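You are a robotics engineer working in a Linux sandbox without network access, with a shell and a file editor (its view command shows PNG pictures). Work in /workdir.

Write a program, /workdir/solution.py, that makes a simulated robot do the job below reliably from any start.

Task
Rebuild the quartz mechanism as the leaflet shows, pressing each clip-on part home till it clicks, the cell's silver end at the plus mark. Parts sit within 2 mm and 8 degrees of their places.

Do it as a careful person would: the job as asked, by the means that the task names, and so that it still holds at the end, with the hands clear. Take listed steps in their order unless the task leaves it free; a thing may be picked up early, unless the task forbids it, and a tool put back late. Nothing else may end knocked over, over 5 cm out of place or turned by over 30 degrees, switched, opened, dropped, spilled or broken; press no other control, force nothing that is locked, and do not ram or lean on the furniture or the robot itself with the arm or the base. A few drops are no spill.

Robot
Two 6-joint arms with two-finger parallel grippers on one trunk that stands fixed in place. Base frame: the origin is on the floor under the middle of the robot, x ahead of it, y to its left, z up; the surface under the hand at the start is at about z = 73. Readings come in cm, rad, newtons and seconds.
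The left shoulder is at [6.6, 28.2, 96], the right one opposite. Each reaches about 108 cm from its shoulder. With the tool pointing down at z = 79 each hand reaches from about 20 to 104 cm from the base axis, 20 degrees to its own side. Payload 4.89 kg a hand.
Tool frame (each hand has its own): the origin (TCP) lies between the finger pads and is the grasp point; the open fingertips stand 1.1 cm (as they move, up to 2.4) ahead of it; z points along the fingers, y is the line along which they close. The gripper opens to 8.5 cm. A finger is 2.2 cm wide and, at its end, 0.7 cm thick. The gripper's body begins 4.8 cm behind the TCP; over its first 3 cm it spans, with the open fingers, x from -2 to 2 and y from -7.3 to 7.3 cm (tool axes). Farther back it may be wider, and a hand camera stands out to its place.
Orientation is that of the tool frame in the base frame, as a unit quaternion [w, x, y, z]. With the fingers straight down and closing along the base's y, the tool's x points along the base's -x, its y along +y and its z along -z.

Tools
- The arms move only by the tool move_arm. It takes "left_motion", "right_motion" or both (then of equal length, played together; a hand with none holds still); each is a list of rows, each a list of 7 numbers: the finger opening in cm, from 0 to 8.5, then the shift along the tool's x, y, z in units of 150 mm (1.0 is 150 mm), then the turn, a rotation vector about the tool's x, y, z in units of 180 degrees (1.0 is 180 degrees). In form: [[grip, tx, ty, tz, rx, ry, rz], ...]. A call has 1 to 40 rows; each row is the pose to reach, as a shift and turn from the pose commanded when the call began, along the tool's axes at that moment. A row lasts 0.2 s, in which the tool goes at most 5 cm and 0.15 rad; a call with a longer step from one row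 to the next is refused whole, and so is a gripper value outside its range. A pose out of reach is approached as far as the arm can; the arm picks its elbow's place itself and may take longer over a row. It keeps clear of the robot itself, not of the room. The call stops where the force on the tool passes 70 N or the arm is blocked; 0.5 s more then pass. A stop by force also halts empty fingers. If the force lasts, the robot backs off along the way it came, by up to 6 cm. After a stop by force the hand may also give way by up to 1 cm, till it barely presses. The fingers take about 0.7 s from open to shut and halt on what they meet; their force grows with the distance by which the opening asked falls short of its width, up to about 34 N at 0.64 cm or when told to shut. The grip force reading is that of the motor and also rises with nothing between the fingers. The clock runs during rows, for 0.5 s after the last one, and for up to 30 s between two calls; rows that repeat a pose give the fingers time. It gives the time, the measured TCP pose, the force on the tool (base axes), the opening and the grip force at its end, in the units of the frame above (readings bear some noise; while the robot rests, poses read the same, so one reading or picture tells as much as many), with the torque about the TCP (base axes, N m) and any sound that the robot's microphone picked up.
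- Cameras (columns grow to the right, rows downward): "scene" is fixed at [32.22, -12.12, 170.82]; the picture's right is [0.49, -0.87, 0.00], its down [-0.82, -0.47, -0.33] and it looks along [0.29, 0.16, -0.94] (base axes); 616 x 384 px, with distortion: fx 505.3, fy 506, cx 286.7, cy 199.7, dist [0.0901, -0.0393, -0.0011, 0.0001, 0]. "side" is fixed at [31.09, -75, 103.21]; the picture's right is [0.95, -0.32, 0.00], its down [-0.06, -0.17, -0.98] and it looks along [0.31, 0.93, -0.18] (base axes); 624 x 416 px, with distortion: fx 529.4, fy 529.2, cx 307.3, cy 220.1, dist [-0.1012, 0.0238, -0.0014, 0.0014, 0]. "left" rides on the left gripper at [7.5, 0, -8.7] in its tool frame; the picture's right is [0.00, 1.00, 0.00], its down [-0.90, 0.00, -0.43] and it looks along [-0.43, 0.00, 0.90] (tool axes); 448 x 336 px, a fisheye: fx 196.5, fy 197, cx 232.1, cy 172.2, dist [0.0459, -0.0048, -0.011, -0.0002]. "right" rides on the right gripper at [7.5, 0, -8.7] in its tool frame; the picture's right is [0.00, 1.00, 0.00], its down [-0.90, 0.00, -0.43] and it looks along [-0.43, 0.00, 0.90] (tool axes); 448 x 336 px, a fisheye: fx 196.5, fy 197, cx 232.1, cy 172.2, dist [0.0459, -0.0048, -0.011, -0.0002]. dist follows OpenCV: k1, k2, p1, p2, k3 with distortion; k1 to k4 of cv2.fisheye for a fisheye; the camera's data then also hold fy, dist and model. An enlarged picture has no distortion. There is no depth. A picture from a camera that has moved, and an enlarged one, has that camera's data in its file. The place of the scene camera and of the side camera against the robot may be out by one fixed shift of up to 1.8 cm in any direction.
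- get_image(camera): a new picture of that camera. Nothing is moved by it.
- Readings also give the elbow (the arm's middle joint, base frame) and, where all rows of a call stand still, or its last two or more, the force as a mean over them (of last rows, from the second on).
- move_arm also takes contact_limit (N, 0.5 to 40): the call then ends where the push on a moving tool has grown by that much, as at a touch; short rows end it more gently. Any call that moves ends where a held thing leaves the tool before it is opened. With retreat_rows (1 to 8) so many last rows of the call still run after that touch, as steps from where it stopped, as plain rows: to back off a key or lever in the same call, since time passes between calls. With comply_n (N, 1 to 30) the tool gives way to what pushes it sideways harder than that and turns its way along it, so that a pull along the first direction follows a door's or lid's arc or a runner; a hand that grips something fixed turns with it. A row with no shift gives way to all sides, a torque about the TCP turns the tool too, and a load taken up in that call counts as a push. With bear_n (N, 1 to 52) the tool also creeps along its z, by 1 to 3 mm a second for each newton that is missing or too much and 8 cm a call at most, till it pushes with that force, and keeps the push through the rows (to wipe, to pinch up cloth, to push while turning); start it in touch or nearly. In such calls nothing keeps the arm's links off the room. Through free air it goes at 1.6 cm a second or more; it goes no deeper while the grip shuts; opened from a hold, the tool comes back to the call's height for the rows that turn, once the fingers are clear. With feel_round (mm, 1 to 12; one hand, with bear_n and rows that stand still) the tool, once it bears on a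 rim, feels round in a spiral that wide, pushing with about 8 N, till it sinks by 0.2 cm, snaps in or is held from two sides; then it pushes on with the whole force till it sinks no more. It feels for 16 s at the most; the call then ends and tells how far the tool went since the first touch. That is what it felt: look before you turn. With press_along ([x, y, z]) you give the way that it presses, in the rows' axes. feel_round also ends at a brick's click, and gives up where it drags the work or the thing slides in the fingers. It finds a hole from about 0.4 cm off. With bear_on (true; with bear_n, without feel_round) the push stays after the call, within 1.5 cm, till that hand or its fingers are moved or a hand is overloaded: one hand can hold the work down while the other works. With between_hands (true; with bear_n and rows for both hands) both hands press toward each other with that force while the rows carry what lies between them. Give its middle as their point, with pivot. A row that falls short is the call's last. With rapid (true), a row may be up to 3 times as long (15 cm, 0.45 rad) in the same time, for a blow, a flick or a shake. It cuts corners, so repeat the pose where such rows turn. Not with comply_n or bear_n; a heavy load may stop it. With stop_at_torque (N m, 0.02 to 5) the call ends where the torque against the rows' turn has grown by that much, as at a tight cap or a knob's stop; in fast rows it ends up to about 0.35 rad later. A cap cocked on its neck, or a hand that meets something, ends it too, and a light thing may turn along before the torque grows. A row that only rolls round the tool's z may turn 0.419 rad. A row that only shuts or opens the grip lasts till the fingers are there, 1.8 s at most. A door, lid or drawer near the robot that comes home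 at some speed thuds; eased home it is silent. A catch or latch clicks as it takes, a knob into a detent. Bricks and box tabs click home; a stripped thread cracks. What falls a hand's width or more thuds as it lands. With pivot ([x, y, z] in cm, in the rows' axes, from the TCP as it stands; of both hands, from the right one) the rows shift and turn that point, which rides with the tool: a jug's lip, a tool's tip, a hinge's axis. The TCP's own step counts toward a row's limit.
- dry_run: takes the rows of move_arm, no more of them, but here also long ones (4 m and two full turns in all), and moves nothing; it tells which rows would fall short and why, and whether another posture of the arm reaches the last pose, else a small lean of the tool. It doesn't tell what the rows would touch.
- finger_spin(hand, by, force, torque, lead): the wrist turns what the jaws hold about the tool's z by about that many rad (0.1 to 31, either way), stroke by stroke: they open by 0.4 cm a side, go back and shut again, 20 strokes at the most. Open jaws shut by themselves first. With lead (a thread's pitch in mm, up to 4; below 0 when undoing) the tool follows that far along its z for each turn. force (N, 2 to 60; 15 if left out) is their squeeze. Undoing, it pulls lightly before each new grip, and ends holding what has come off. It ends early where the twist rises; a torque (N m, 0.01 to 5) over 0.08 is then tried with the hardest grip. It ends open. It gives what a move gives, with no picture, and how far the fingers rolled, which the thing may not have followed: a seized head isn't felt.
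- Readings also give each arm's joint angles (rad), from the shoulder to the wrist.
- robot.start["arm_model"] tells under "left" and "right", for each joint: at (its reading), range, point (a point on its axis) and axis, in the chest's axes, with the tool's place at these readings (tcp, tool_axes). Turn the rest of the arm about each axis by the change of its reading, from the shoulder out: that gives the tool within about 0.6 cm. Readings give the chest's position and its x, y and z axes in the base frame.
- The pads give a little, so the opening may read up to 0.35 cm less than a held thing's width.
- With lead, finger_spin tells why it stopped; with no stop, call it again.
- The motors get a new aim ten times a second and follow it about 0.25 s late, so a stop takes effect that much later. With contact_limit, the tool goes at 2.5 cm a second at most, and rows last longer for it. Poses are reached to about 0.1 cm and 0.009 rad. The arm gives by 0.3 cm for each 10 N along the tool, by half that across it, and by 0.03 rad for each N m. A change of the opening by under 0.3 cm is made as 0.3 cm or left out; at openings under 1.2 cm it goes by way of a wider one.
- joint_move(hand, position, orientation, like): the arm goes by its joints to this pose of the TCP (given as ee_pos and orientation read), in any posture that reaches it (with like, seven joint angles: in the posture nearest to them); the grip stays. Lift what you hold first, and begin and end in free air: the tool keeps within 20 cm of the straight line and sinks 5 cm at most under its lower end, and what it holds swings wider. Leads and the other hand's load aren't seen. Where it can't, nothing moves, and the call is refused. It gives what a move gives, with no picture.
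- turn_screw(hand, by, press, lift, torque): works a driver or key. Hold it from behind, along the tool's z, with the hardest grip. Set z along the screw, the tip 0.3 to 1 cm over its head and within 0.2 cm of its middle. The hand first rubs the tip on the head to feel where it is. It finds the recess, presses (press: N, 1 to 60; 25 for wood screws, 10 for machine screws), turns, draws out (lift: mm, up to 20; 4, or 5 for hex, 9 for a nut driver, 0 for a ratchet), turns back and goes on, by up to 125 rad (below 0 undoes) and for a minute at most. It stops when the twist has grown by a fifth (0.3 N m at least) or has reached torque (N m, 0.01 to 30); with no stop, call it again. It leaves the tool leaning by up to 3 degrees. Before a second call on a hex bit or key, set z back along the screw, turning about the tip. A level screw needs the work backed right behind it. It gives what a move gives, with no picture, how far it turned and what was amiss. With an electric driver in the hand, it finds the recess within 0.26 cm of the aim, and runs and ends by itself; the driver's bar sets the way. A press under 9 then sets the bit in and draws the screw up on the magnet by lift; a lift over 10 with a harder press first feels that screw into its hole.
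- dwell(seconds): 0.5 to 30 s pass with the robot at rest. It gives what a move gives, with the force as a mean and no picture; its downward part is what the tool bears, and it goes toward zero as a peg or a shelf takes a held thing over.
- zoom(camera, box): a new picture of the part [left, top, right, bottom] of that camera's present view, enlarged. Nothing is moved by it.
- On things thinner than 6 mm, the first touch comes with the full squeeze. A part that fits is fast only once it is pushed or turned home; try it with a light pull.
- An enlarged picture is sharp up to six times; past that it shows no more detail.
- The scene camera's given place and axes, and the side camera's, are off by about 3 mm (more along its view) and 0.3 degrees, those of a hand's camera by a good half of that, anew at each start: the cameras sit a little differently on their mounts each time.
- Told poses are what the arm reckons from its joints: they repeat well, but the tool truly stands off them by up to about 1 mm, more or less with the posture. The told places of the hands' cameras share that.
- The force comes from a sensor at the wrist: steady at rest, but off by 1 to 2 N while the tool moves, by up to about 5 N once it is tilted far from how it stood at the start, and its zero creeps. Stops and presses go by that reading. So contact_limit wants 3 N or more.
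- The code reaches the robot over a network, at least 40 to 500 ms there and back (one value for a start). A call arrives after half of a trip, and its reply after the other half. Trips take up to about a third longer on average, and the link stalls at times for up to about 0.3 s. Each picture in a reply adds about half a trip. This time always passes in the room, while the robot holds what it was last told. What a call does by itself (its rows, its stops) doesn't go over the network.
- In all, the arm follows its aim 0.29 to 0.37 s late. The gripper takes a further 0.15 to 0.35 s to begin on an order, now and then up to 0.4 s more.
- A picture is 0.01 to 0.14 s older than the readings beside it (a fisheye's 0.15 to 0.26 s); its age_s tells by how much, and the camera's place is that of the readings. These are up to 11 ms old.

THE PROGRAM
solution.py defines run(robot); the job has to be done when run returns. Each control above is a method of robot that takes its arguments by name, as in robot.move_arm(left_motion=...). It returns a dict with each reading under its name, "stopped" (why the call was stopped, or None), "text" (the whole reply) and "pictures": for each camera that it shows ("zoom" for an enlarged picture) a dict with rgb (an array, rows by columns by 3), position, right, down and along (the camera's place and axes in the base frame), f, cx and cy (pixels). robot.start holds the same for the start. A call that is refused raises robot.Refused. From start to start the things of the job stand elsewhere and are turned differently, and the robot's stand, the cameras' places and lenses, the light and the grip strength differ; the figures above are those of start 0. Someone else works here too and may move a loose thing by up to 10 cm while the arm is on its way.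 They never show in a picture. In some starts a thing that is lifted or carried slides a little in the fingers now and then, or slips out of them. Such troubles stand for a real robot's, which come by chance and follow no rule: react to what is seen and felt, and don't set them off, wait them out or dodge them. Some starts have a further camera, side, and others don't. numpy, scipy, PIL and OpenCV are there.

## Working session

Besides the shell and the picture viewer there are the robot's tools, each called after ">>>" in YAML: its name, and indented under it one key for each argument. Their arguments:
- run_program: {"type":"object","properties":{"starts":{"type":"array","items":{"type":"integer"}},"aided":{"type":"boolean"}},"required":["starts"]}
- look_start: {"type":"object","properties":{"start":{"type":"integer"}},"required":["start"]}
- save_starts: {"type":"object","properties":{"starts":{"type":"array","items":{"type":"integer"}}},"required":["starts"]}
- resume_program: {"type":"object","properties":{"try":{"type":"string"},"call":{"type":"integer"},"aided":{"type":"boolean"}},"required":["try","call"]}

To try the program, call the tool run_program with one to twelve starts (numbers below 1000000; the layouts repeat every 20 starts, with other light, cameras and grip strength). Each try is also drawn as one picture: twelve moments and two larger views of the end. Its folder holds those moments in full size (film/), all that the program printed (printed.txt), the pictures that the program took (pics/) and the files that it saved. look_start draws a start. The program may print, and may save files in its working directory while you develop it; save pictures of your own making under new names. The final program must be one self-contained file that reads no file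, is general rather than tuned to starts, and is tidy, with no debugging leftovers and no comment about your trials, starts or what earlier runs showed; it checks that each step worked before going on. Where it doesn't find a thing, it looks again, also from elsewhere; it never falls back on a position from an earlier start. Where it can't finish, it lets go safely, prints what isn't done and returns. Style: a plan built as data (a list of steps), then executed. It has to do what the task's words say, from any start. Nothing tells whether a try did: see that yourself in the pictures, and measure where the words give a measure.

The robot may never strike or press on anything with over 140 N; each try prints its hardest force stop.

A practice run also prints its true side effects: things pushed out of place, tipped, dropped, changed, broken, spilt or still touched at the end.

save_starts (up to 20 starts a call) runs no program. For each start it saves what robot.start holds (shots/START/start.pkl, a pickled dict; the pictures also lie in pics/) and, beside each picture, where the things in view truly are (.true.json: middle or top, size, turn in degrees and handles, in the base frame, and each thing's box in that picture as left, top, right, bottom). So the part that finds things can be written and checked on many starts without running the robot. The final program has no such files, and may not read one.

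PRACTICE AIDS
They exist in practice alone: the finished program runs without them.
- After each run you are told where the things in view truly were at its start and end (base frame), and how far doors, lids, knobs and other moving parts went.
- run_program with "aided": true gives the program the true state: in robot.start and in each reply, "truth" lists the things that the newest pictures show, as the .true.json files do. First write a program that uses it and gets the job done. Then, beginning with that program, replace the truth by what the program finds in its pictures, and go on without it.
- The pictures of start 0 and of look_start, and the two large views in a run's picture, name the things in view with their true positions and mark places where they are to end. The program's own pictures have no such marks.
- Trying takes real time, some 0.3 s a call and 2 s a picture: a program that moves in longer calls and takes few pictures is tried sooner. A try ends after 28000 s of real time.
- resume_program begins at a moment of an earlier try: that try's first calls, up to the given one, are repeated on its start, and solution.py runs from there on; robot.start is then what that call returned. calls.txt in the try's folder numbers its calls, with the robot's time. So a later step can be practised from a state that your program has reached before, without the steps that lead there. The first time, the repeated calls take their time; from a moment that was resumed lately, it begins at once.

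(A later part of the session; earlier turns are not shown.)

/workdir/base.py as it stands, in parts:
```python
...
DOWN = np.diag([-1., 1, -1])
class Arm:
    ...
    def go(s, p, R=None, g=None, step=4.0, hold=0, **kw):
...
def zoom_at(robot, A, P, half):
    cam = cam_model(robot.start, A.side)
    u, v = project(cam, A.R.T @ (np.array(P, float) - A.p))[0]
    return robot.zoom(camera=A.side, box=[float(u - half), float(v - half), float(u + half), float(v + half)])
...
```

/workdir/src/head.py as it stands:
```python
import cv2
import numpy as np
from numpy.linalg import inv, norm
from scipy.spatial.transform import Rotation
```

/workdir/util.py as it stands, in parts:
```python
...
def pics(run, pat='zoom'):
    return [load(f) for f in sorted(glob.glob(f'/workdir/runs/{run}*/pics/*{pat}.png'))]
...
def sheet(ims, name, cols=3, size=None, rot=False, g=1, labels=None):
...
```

View /workdir/v/a.png

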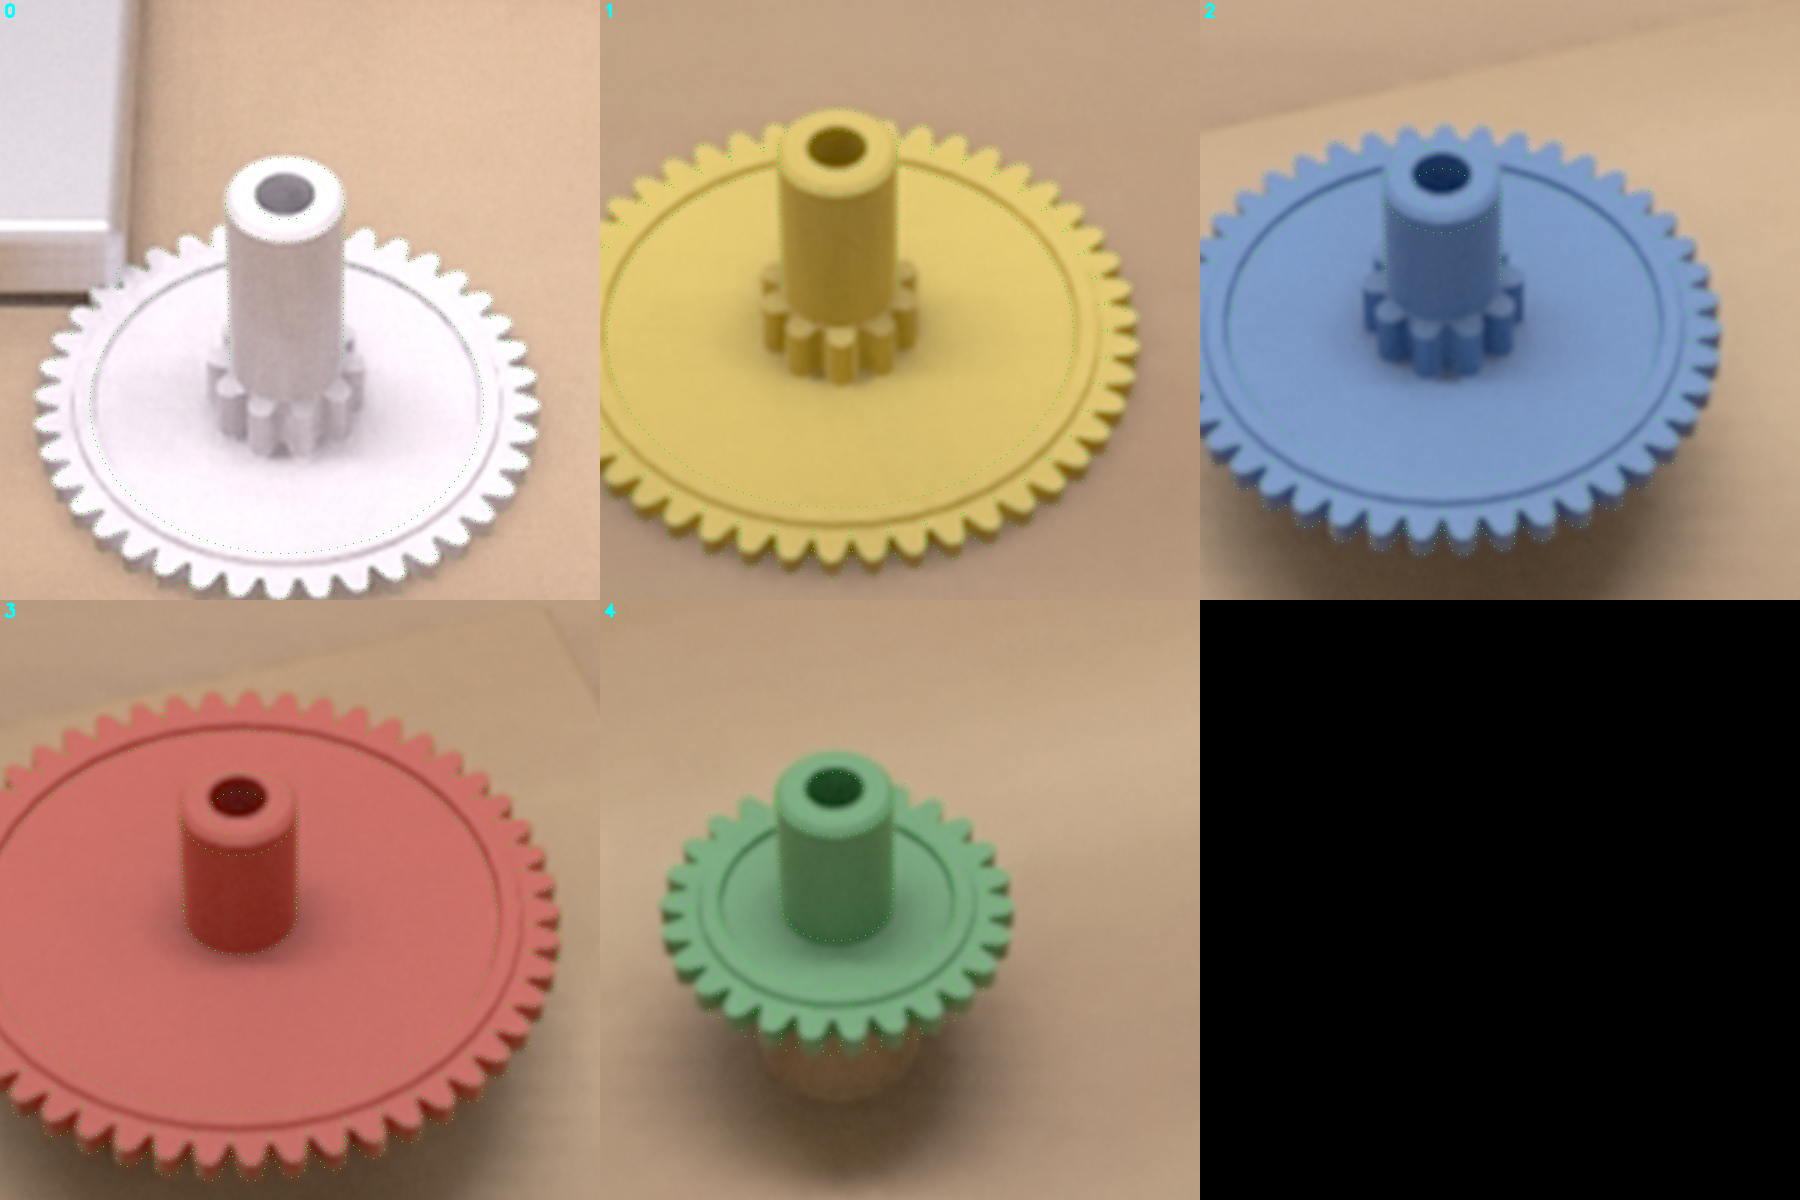

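```bash
cd /workdir
cat base.py > solution.py; cat >> solution.py <<'EOF'
def run(robot):
    A = Arm(robot, 'right')
    rad = np.array([.826, .563, 0]); tan = np.array([-.563, .826, 0]); up = np.array([0, 0, 1.])
    def err():
        e = (np.array(A.last['right_ee_pos']) - A.p) * 10
        return '(%.1f %.1f %.1f)' % (e @ rad, e @ tan, e[2])
    def path(pts):
        rows = [[A.g, *(A.R.T @ (np.array(p) - A.p) / 15), 0, 0, 0] for p in pts]
        A.last = robot.move_arm(right_motion=[[float(v) for v in r] for r in rows]); A.p = np.array(pts[-1], float)
    A.go([50, -22, 80], DOWN)
    for g in (8.5, 6, 3, 1.5):
        A.go(A.p, g=g, hold=4); print(g, A.last['right_finger_gap'])
        if g > 4:
            for s in (-1, 1): zoom_at(robot, A, A.p + [0, s * g / 2, -0.8], 40)
        else: zoom_at(robot, A, A.p + [0, 0, -1.3], 45)
    A.go([50, -12, 80], DOWN)
    for name, d in (('tan', tan), ('rad', rad), ('up', up)):
        for s, n in ((1, 16), (-1, 12)):
            out = []
            for k in range(n): A.go(A.p + s * 0.02 * d); out.append(err())
            print(name, s, ' '.join(out))
    rng = np.random.default_rng(0); c = A.p.copy()
    for mode in ('plain', 'slow', 'dither', 'dither2'):
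        out = []
        for k in range(10):
            t = c + rng.uniform(-1, 1, 3)
            w = np.array([.1, .1, .1]) * (rad + tan + up)
            if mode == 'plain': path([t])
            if mode == 'slow': path([t + w * 3] * 2 + [t + w * a for a in np.linspace(3, 0, 8)])
            if mode == 'dither': path([t + w * a for a in (2, 2, -1.5, -1.5, 1.1, 1.1, -.8, -.8, .6, .6, -.4, -.4, .2, .2, 0)])
            if mode == 'dither2': path([t + w * a for a in (2, -2, 1.5, -1.5, 1, -1, .7, -.7, .4, -.4, 0)])
            out.append(err())
        print(mode, ' '.join(out))
    out = []
    for k in range(6):
        A.go(c + [0.1 * k, 0, 2]); e0 = err(); o = [e0]
        for j in range(4): A.go(A.p - [0, 0, .3], step=.1); o.append(err())
        print('descend', ' '.join(o))
EOF
```

```text
(no output)
```

>>> run_program:
  starts: [0]

```text
start 0: the program ran to its end; ended at 302 s after 166 calls; force stops 0; side effects: none; picture: runs/007_start0/film.png
truly, at the start (base frame, cm): stator plate middle [68.3, -16.7, 75.0], turned -89.0 degrees; copper coil middle [61.8, -6.7, 75.5], turned -89.0 degrees; rotor middle [56.8, 2.9, 73.9], turned -164.0 degrees; white gear middle [57.9, -0.3, 73.8], turned 29.0 degrees; yellow gear middle [67.0, 23.9, 73.7], turned 88.0 degrees; blue gear middle [55.5, 31.6, 75.5], turned -72.0 degrees; red gear middle [58.9, 21.1, 75.4], turned -72.0 degrees; green gear middle [51.9, 24.6, 75.4], turned -72.0 degrees; circuit card middle [61.6, -11.9, 74.9], turned -89.0 degrees; bridge plate middle [67.7, -9.0, 75.0], turned -89.0 degrees; gold contact middle [61.9, -17.5, 74.9], turned -89.0 degrees; silver contact middle [62.0, -21.8, 74.9], turned -89.0 degrees; smoky cover middle [50.6, 6.2, 74.1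], turned -99.0 degrees; setting wheel middle [81.7, -17.5, 73.6], turned 29.0 degrees; hanger plate middle [68.1, -21.8, 75.0], turned -89.0 degrees; red cell middle [42.0, 6.0, 73.7], turned -36.0 degrees
truly, at the end (base frame, cm): stator plate middle [68.3, -16.7, 75.0], turned -89.0 degrees; copper coil middle [61.8, -6.7, 75.5], turned -89.0 degrees; rotor middle [56.8, 2.9, 73.9], turned -164.0 degrees; white gear middle [57.9, -0.3, 73.8], turned 29.0 degrees; yellow gear middle [67.0, 23.9, 73.7], turned 88.0 degrees; blue gear middle [55.5, 31.6, 75.5], turned -72.0 degrees; red gear middle [58.9, 21.1, 75.4], turned -72.0 degrees; green gear middle [51.9, 24.6, 75.4], turned -72.0 degrees; circuit card middle [61.6, -11.9, 74.9], turned -89.0 degrees; bridge plate middle [67.7, -9.0, 75.0], turned -89.0 degrees; gold contact middle [61.9, -17.5, 74.9], turned -89.0 degrees; silver contact middle [62.0, -21.8, 74.9], turned -89.0 degrees; smoky cover middle [50.6, 6.2, 74.1], turned -99.0 degrees; setting wheel middle [81.7, -17.5, 73.6], turned 29.0 degrees; hanger plate middle [68.1, -21.8, 75.0], turned -89.0 degrees; red cell middle [42.0, 6.0, 73.7], turned -36.0 degrees
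8.5 8.53
6 6.05
3 3.03
1.5 1.53
tan 1 (-0.3 -0.1 0.0) (-0.3 -0.3 0.0) (-0.3 -0.5 0.0) (-0.2 0.3 0.0) (-0.3 0.0 0.0) (-0.3 -0.2 0.0) (-0.3 -0.4 0.0) (0.7 0.1 0.0) (0.6 -0.3 0.1) (0.6 -0.5 0.1) (0.8 0.2 0.2) (0.8 -0.0 0.2) (0.8 -0.2 0.2) (0.8 -0.4 0.2) (0.8 -0.6 0.2) (0.6 0.4 0.1)
tan -1 (0.5 0.6 0.0) (0.4 -0.2 0.2) (0.4 0.0 0.2) (0.4 0.2 0.2) (0.4 0.4 0.2) (0.4 0.6 0.2) (0.4 -0.3 0.0) (0.5 0.0 0.0) (0.4 0.1 0.0) (0.4 0.3 0.0) (0.5 -0.5 0.0) (0.5 -0.3 0.1)
rad 1 (0.3 -0.3 0.1) (0.1 -0.3 0.1) (-0.1 -0.3 0.1) (-0.3 -0.3 0.1) (0.7 -0.1 0.3) (0.5 -0.1 0.3) (0.3 -0.1 0.3) (0.1 -0.1 0.3) (0.8 -0.4 0.1) (0.6 -0.4 0.1) (0.4 -0.4 0.1) (0.2 -0.4 0.1) (-0.0 -0.4 0.1) (0.6 -0.4 0.2) (0.4 -0.4 0.2) (0.2 -0.4 0.2)
rad -1 (0.4 -0.4 0.2) (0.6 -0.4 0.2) (0.8 -0.4 0.2) (-0.0 -0.1 0.2) (0.2 -0.1 0.2) (0.4 -0.1 0.2) (0.6 -0.0 0.2) (0.8 -0.1 0.2) (0.1 -0.2 0.1) (0.3 -0.1 0.1) (0.6 -0.2 0.2) (0.8 -0.2 0.1)
up 1 (0.7 -0.1 -0.1) (0.7 -0.1 -0.3) (0.7 -0.1 -0.5) (0.7 -0.1 -0.7) (0.6 -0.1 0.1) (0.7 -0.1 0.0) (0.6 -0.1 -0.2) (0.6 -0.1 -0.4) (0.7 -0.1 -0.6) (0.2 -0.0 -0.1) (0.2 -0.0 -0.3) (0.2 -0.0 -0.5) (0.2 -0.2 0.2) (0.3 -0.2 0.0) (0.3 -0.2 -0.2) (0.3 -0.2 -0.4)
up -1 (0.3 -0.2 -0.2) (0.3 -0.2 0.0) (0.3 -0.2 0.2) (0.3 -0.2 0.4) (0.1 0.0 -0.2) (0.1 0.0 0.0) (0.1 0.0 0.2) (0.1 0.0 0.4) (0.1 0.0 0.6) (0.1 -0.1 -0.2) (0.1 -0.1 0.0) (0.1 -0.1 0.2)
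plain (0.0 0.1 0.3) (-0.4 -0.3 -0.2) (0.2 0.4 -0.2) (0.4 -0.3 0.3) (-0.1 -0.0 -0.5) (0.2 -0.2 0.1) (0.7 0.0 -0.1) (-0.1 0.0 -0.3) (0.7 -0.1 0.1) (0.3 -0.2 0.3)
slow (0.3 -0.1 0.3) (0.8 -0.1 -0.2) (0.2 0.1 -0.3) (0.4 -0.4 0.1) (0.7 -0.1 0.1) (1.0 -0.3 0.0) (-0.2 -0.4 0.1) (-0.1 -0.3 -0.3) (0.3 -0.2 0.1) (0.8 -0.1 -0.0)
dither (-0.2 0.4 -0.2) (0.2 -0.1 -0.4) (0.1 -0.2 0.1) (0.6 -0.0 0.1) (0.4 0.1 0.2) (-0.1 0.2 -0.5) (0.5 -0.1 0.0) (0.4 -0.4 0.1) (0.3 -0.1 0.1) (0.1 -0.1 0.5)
dither2 (-0.3 0.0 -0.3) (-0.0 -0.4 -0.1) (0.3 -0.4 0.1) (0.1 -0.2 -0.4) (0.2 -0.3 0.1) (0.1 -0.2 -0.0) (0.1 0.1 -0.2) (-0.0 -0.2 -0.0) (0.4 -0.2 0.2) (0.4 -0.2 -0.1)
descend (-0.1 0.6 0.5) (-0.0 0.4 0.3) (-0.0 0.4 0.3) (0.2 0.2 0.6) (0.3 0.4 0.5)
descend (-0.1 -0.1 0.0) (0.3 0.0 -0.1) (0.5 0.0 0.5) (0.5 -0.3 0.4) (0.5 -0.2 0.4)
descend (-0.0 0.5 0.1) (0.9 -0.0 0.4) (1.0 0.4 0.4) (0.1 0.5 0.2) (0.1 0.4 0.7)
descend (-0.2 -0.1 0.0) (-0.1 -0.2 0.5) (0.0 -0.1 0.3) (0.2 -0.0 0.5) (0.2 -0.0 0.2)
descend (0.5 0.1 0.0) (0.5 0.1 0.1) (0.6 0.3 0.1) (0.5 0.5 0.5) (0.5 0.2 0.4)
descend (0.3 -0.4 0.2) (0.6 0.0 0.1) (0.4 -0.3 0.3) (0.6 0.2 0.5) (0.6 0.0 0.1)
```

```bash
cd /workdir; cat runs/007*/printed.txt | head -12;  python3 -c "
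from util import *
P=pics('007'); print(len(P))
sheet([p['rgb'] for p in P],'a',3,448,True,0.6)
"
```

```text
8.5 8.53
6 6.05
3 3.03
1.5 1.53
tan 1 (-0.3 -0.1 0.0) (-0.3 -0.3 0.0) (-0.3 -0.5 0.0) (-0.2 0.3 0.0) (-0.3 0.0 0.0) (-0.3 -0.2 0.0) (-0.3 -0.4 0.0) (0.7 0.1 0.0) (0.6 -0.3 0.1) (0.6 -0.5 0.1) (0.8 0.2 0.2) (0.8 -0.0 0.2) (0.8 -0.2 0.2) (0.8 -0.4 0.2) (0.8 -0.6 0.2) (0.6 0.4 0.1)
tan -1 (0.5 0.6 0.0) (0.4 -0.2 0.2) (0.4 0.0 0.2) (0.4 0.2 0.2) (0.4 0.4 0.2) (0.4 0.6 0.2) (0.4 -0.3 0.0) (0.5 0.0 0.0) (0.4 0.1 0.0) (0.4 0.3 0.0) (0.5 -0.5 0.0) (0.5 -0.3 0.1)
rad 1 (0.3 -0.3 0.1) (0.1 -0.3 0.1) (-0.1 -0.3 0.1) (-0.3 -0.3 0.1) (0.7 -0.1 0.3) (0.5 -0.1 0.3) (0.3 -0.1 0.3) (0.1 -0.1 0.3) (0.8 -0.4 0.1) (0.6 -0.4 0.1) (0.4 -0.4 0.1) (0.2 -0.4 0.1) (-0.0 -0.4 0.1) (0.6 -0.4 0.2) (0.4 -0.4 0.2) (0.2 -0.4 0.2)
rad -1 (0.4 -0.4 0.2) (0.6 -0.4 0.2) (0.8 -0.4 0.2) (-0.0 -0.1 0.2) (0.2 -0.1 0.2) (0.4 -0.1 0.2) (0.6 -0.0 0.2) (0.8 -0.1 0.2) (0.1 -0.2 0.1) (0.3 -0.1 0.1) (0.6 -0.2 0.2) (0.8 -0.2 0.1)
up 1 (0.7 -0.1 -0.1) (0.7 -0.1 -0.3) (0.7 -0.1 -0.5) (0.7 -0.1 -0.7) (0.6 -0.1 0.1) (0.7 -0.1 0.0) (0.6 -0.1 -0.2) (0.6 -0.1 -0.4) (0.7 -0.1 -0.6) (0.2 -0.0 -0.1) (0.2 -0.0 -0.3) (0.2 -0.0 -0.5) (0.2 -0.2 0.2) (0.3 -0.2 0.0) (0.3 -0.2 -0.2) (0.3 -0.2 -0.4)
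up -1 (0.3 -0.2 -0.2) (0.3 -0.2 0.0) (0.3 -0.2 0.2) (0.3 -0.2 0.4) (0.1 0.0 -0.2) (0.1 0.0 0.0) (0.1 0.0 0.2) (0.1 0.0 0.4) (0.1 0.0 0.6) (0.1 -0.1 -0.2) (0.1 -0.1 0.0) (0.1 -0.1 0.2)
plain (0.0 0.1 0.3) (-0.4 -0.3 -0.2) (0.2 0.4 -0.2) (0.4 -0.3 0.3) (-0.1 -0.0 -0.5) (0.2 -0.2 0.1) (0.7 0.0 -0.1) (-0.1 0.0 -0.3) (0.7 -0.1 0.1) (0.3 -0.2 0.3)
slow (0.3 -0.1 0.3) (0.8 -0.1 -0.2) (0.2 0.1 -0.3) (0.4 -0.4 0.1) (0.7 -0.1 0.1) (1.0 -0.3 0.0) (-0.2 -0.4 0.1) (-0.1 -0.3 -0.3) (0.3 -0.2 0.1) (0.8 -0.1 -0.0)
6
```

View /workdir/v/a.png

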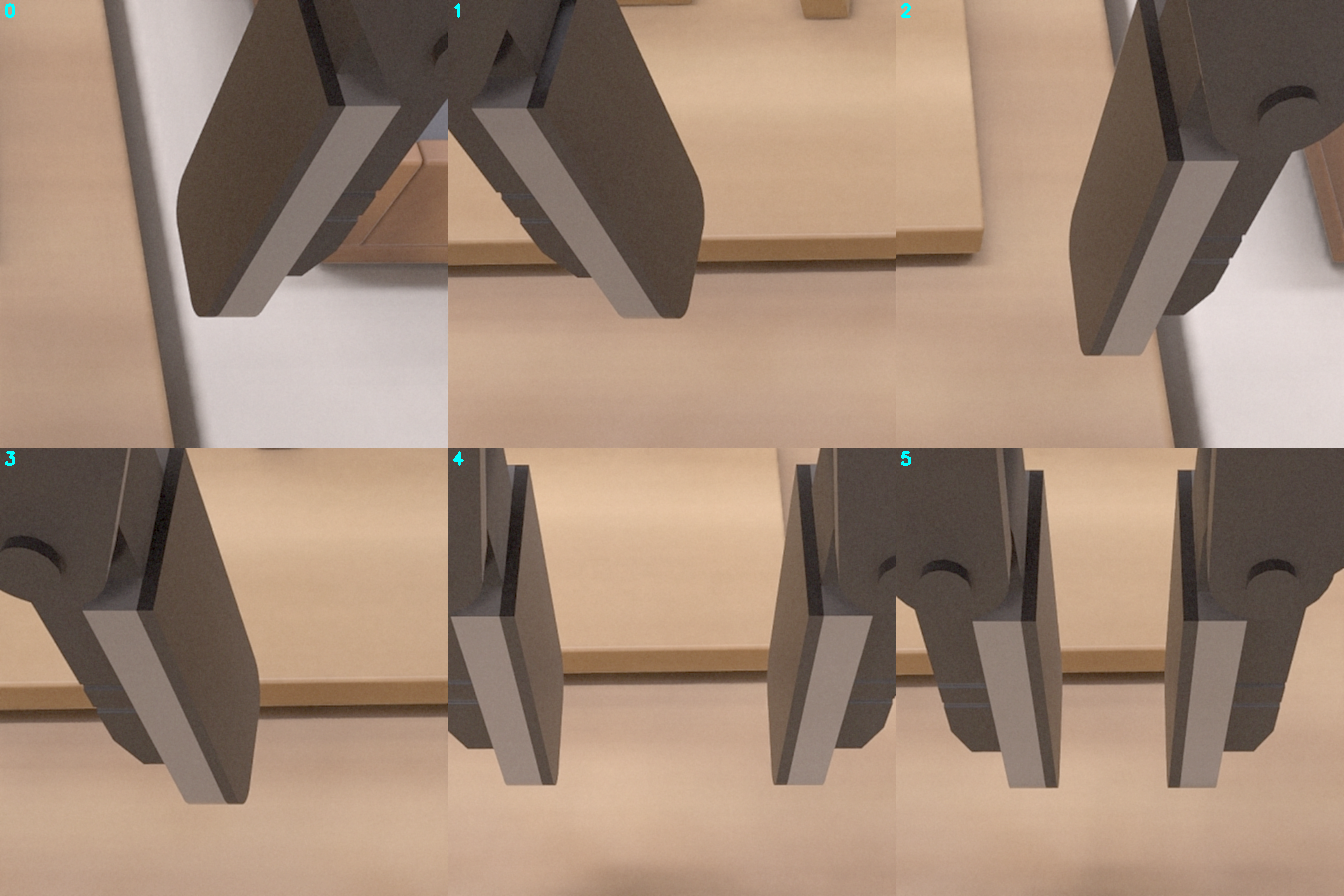

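```bash
cd /workdir && ls && cat src/head.py src/a_geometry.py && cat base.py util.py
```

```text
base.py
housing.pkl
housing2.pkl
m1.py
m2.py
m3.py
m4.py
m5.py
m6.py
m7.py
m8.py
meas.py
pics
runs
shots
solution.py
src
start0
tri.py
util.py
v
import cv2
import numpy as np
from numpy.linalg import inv, norm
from scipy.spatial.transform import Rotation
# ---------------------------------------------------------------- geometry

def pose(x=0.0, y=0.0, z=0.0, yaw=0.0):
    """A 4 x 4 pose: a turn about z, then a shift."""
    c, s = np.cos(yaw), np.sin(yaw)
    return np.array([[c, -s, 0, x], [s, c, 0, y], [0, 0, 1, z], [0, 0, 0, 1.0]])


def twist(shift=(0, 0, 0), turn=(0, 0, 0)):
    """A pose from a shift and a rotation vector."""
    T = np.eye(4)
    T[:3, :3] = Rotation.from_rotvec(turn).as_matrix()
    T[:3, 3] = shift
    return T


def untwist(T):
    """The shift and the rotation vector of a pose, as six numbers."""
    return np.concatenate([T[:3, 3], Rotation.from_matrix(T[:3, :3]).as_rotvec()])


def carry(T, points):
    return np.asarray(points, float) @ T[:3, :3].T + T[:3, 3]


def yaw_of(T):
    return np.arctan2(T[1, 0], T[0, 0])


def tilt_of(T):
    return np.arccos(np.clip(T[2, 2], -1, 1))


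def wrap(angle, period=2 * np.pi):
    return (angle + period / 2) % period - period / 2


def unit(v):
    return v / (np.linalg.norm(v, axis=-1, keepdims=True) + 1e-12)


def cross2(a, b):
    return a[..., 0] * b[..., 1] - a[..., 1] * b[..., 0]


def line_edge(a, b, step):
    """Points and tangents along a straight edge, its ends left out."""
    a, b = np.asarray(a, float), np.asarray(b, float)
    n = max(1, int(np.linalg.norm(b - a) / step + 0.3))
    along = (np.arange(n)[:, None] + 0.7) / (n + 0.4)
    return np.hstack([a + along * (b - a), np.tile(unit(b - a), (n, 1))])


def ring_edge(x, y, r, z, step):
    """Points and tangents round a level circle."""
    a = np.linspace(0, 2 * np.pi, max(8, int(2 * np.pi * r / step + 0.3)), endpoint=False)
    c, s = np.cos(a), np.sin(a)
    return np.column_stack([x + r * c, y + r * s, z + 0 * a, -s, c, 0 * a])


def within_layer(points, eye, z0, z1):
    """The ends, in plan, of each line of sight's stretch between two heights."""
    way = eye - points
    rise = np.where(np.abs(way[:, 2]) < 1e-9, 1e-9, way[:, 2])
    t = np.sort([(z0 - points[:, 2]) / rise, (z1 - points[:, 2]) / rise], axis=0).clip(0, 1)
    a, b = (points[:, :2] + k[:, None] * way[:, :2] for k in t)
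    return a, b, t[1] > t[0]


SKIN = 0.012


class Prism:
    """An upright prism. Its outline runs anticlockwise; holes are (x, y, r)."""

    def __init__(self, outline, z0, z1, holes=(), foot=True):
        self.outline, self.z0, self.z1 = np.array(outline, float), z0, z1
        self.holes, self.foot = holes, foot
        self.sides = np.roll(self.outline, -1, axis=0) - self.outline
        inward = unit(self.sides)[:, ::-1] * [-1, 1]
        self.core = self.outline + SKIN * (inward + np.roll(inward, 1, axis=0))

    def edges(self, eye, step):
        found = [ring_edge(x, y, r, self.z1, step) for x, y, r in self.holes]
        for a, side in zip(self.outline, self.sides):
            for z in (self.z0, self.z1) if self.foot and self.z1 > self.z0 else (self.z1,):
                found.append(line_edge([*a, z], [*(a + side), z], step))
            if self.z1 - self.z0 > 0.35:
                found.append(line_edge([*a, self.z0], [*a, self.z1], step))
        return np.vstack(found)

    def covers(self, plan):
        """Which of these points in plan lie inside the outline."""
        p, q = self.core, np.roll(self.core, -1, axis=0)
        x, y = plan[:, :1], plan[:, 1:2]
        at = p[:, 0] + (y - p[:, 1]) * (q[:, 0] - p[:, 0]) / (q[:, 1] - p[:, 1] + 1e-12)
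        return (((p[:, 1] > y) != (q[:, 1] > y)) & (x < at)).sum(axis=1) % 2 == 1

    def hides(self, points, eye):
        if self.z1 <= self.z0:
            return np.zeros(len(points), bool)
        a, b, met = within_layer(points, eye, self.z0 + SKIN, self.z1 - SKIN)
        met &= (np.maximum(a, b) > self.core.min(axis=0)).all(axis=1)
        met &= (np.minimum(a, b) < self.core.max(axis=0)).all(axis=1)
        a, b = a[met, None], b[met, None]
        p, q = self.core, np.roll(self.core, -1, axis=0)
        crossed = ((cross2(b - a, p - a) * cross2(b - a, q - a) < 0)
                   & (cross2(q - p, a - p) * cross2(q - p, b - p) < 0))
        met[met] = crossed.any(axis=1) | self.covers(a[:, 0])
        return met


def box(x0, x1, y0, y1, z0, z1, **more):
    return Prism([(x0, y0), (x1, y0), (x1, y1), (x0, y1)], z0, z1, **more)


class Post:
    """An upright cylinder, or a cone if its top has another radius; rims: which are seen."""

    def __init__(self, x, y, r, z0, z1, top=None, bore=None, rims=(0, 1)):
        self.at, self.r, self.z0, self.z1 = np.array([x, y], float), r, z0, z1
        self.top, self.bore, self.rims = top or r, bore, rims

    def edges(self, eye, step):
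        ends = [(self.r, self.z0), (self.top, self.z1)]
        found = [ring_edge(*self.at, *ends[k], step) for k in self.rims]
        if self.bore:
            found.append(ring_edge(*self.at, self.bore, self.z1, step))
        way = eye[:2] - self.at
        r_at_eye = self.r + (self.top - self.r) * (eye[2] - self.z0) / (self.z1 - self.z0)
        if np.hypot(*way) > 1.2 * abs(r_at_eye):
            for sign in (-1, 1):
                a = np.arctan2(way[1], way[0]) + sign * np.arccos(r_at_eye / np.hypot(*way))
                out = np.array([np.cos(a), np.sin(a)])
                found.append(line_edge(*([*(self.at + r * out), z] for r, z in ends), step))
        return np.vstack(found or [np.zeros((0, 6))])

    def covers(self, plan):
        return np.linalg.norm(plan - self.at, axis=1) < self.r

    def hides(self, points, eye):
        a, b, met = within_layer(points, eye, self.z0 + SKIN, self.z1 - SKIN)
        t = (((self.at - a) * (b - a)).sum(axis=1) / (((b - a) ** 2).sum(axis=1) + 1e-12)).clip(0, 1)
        gap = np.linalg.norm(a + t[:, None] * (b - a) - self.at, axis=1)
        return met & (gap < min(self.r, self.top) - SKIN)


def hidden(points, eye, things):
    """Which points the things, given as (solids, pose), hide from the eye."""
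    out = np.zeros(len(points), bool)
    for solids, T in things:
        back = inv(T)
        local, local_eye = carry(back, points), carry(back, eye)
        for solid in solids:
            out |= solid.hides(local, local_eye)
    return out
import numpy as np, cv2, pickle
from scipy.spatial.transform import Rotation as Rot

def quat_R(q):
    return Rot.from_quat([q[1], q[2], q[3], q[0]]).as_matrix()
def Rz(a):
    c, s = np.cos(a), np.sin(a); return np.array([[c, -s, 0], [s, c, 0], [0, 0, 1.]])
def Ry(a):
    c, s = np.cos(a), np.sin(a); return np.array([[c, 0, s], [0, 1, 0], [-s, 0, c]])
DOWN = np.diag([-1., 1, -1])
class Arm:
    def __init__(s, robot, side):
        s.r, s.side = robot, side
        st = robot.start
        s.p = np.array(st[side + '_ee_pos'], float); s.R = quat_R(st[side + '_orientation']); s.g = 8.5
        s.last = st
    def rows(s, p, R, g, step=4.0, ang=0.14):
        d = s.R.T @ (p - s.p); rv = Rot.from_matrix(s.R.T @ R).as_rotvec()
        n = max(1, int(np.ceil(max(np.linalg.norm(d) / step, np.linalg.norm(rv) / ang))))
        return [[g, *(d * k / n / 15), *(rv * k / n / np.pi)] for k in range(1, n + 1)]
    def go(s, p, R=None, g=None, step=4.0, hold=0, **kw):
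        p = np.array(p, float); R = s.R if R is None else R; g = s.g if g is None else g
        rows = s.rows(p, R, g, step); rows += [rows[-1]] * hold
        rep = s.r.move_arm(**{s.side + '_motion': [[float(v) for v in r] for r in rows]}, **kw)
        s.p, s.R, s.g, s.last = p, R, g, rep
        m = np.array(rep[s.side + '_ee_pos'])
        if rep['stopped'] or np.linalg.norm(m - p) > 0.4:
            print('resync', rep['stopped'], (m - p).round(2), rep['text'][:300] if not rep['stopped'] else '')
            s.p, s.R = m, quat_R(rep[s.side + '_orientation'])
        return rep
CAM = np.array([7.5, 0, -8.7]); ALONG = np.array([-0.431, 0, 0.902])
def project(c, P):
    P = np.atleast_2d(P) - c['position']
    x, y, z = P @ c['right'], P @ c['down'], P @ c['along']
    f, fy = c['f'], c.get('fy', c['f']); k = c.get('dist')
    if c.get('model') == 'fisheye':
        r = np.hypot(x, y) + 1e-12; t = np.arctan2(r, z)
        td = t * (1 + k[0] * t**2 + k[1] * t**4 + k[2] * t**6 + k[3] * t**8)
        u, v = x / r * td, y / r * td
    else:
        u, v = x / z, y / z
        if c.get('model') == 'radial':
            r2 = u * u + v * v; q = 1 + k[0] * r2 + k[1] * r2**2 + k[4] * r2**3
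            u, v = u * q + 2 * k[2] * u * v + k[3] * (r2 + 2 * u * u), v * q + k[2] * (r2 + 2 * v * v) + 2 * k[3] * u * v
    return np.stack([f * u + c['cx'], fy * v + c['cy']], -1)
def cam_model(st, side):
    c = st['pictures'][side]; R = quat_R(st[side + '_orientation']); p = np.array(st[side + '_ee_pos'])
    return dict(c, position=R.T @ (c['position'] - p), right=R.T @ c['right'], down=R.T @ c['down'], along=R.T @ c['along'], rgb=None)
def zoom_at(robot, A, P, half):
    cam = cam_model(robot.start, A.side)
    u, v = project(cam, A.R.T @ (np.array(P, float) - A.p))[0]
    return robot.zoom(camera=A.side, box=[float(u - half), float(v - half), float(u + half), float(v + half)])
def view(A, P, dist, yaw=0, pitch=0, **kw):
    R = Rz(yaw) @ Ry(pitch) @ DOWN
    C = np.array(P, float) - (R @ ALONG) * dist
    return A.go(C - R @ CAM, R, **kw)
import glob, json, numpy as np, cv2
from PIL import Image
def load(f):
    c = json.load(open(f[:-4] + '.json'))
    c = {k: (np.array(v) if isinstance(v, list) else v) for k, v in c.items()}
    c['rgb'] = np.array(Image.open(f).convert('RGB')); c['file'] = f
    return c
def pics(run, pat='zoom'):
    return [load(f) for f in sorted(glob.glob(f'/workdir/runs/{run}*/pics/*{pat}.png'))]
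def gam(im, g=0.6):
    return (255 * (im / 255.) ** g).astype(np.uint8)
def sheet(ims, name, cols=3, size=None, rot=False, g=1, labels=None):
    out = []
    size = size or (ims[0].shape[1], ims[0].shape[0])
    if np.isscalar(size): size = (size, size)
    for i, im in enumerate(ims):
        if im.dtype != np.uint8: im = np.clip(im, 0, 255).astype(np.uint8)
        if im.ndim == 2: im = np.dstack([im] * 3)
        if rot: im = im[::-1, ::-1]
        im = cv2.resize(gam(im, g), size, interpolation=cv2.INTER_CUBIC if size[0] > im.shape[1] else cv2.INTER_AREA).copy()
        cv2.putText(im, str(labels[i] if labels else i), (4, 16), 0, 0.55, (0, 255, 255), 2)
        out.append(im)
    while len(out) % cols: out.append(np.zeros_like(out[0]))
    Image.fromarray(np.vstack([np.hstack(out[i:i + cols]) for i in range(0, len(out), cols)])).save(f'/workdir/v/{name}.png')
def truth(s):
    T = {}
    for f in glob.glob(f'/workdir/shots/{s}/pics/*.true.json'):
        for t in json.load(open(f))['things']: T[t['name']] = t
    return T
```

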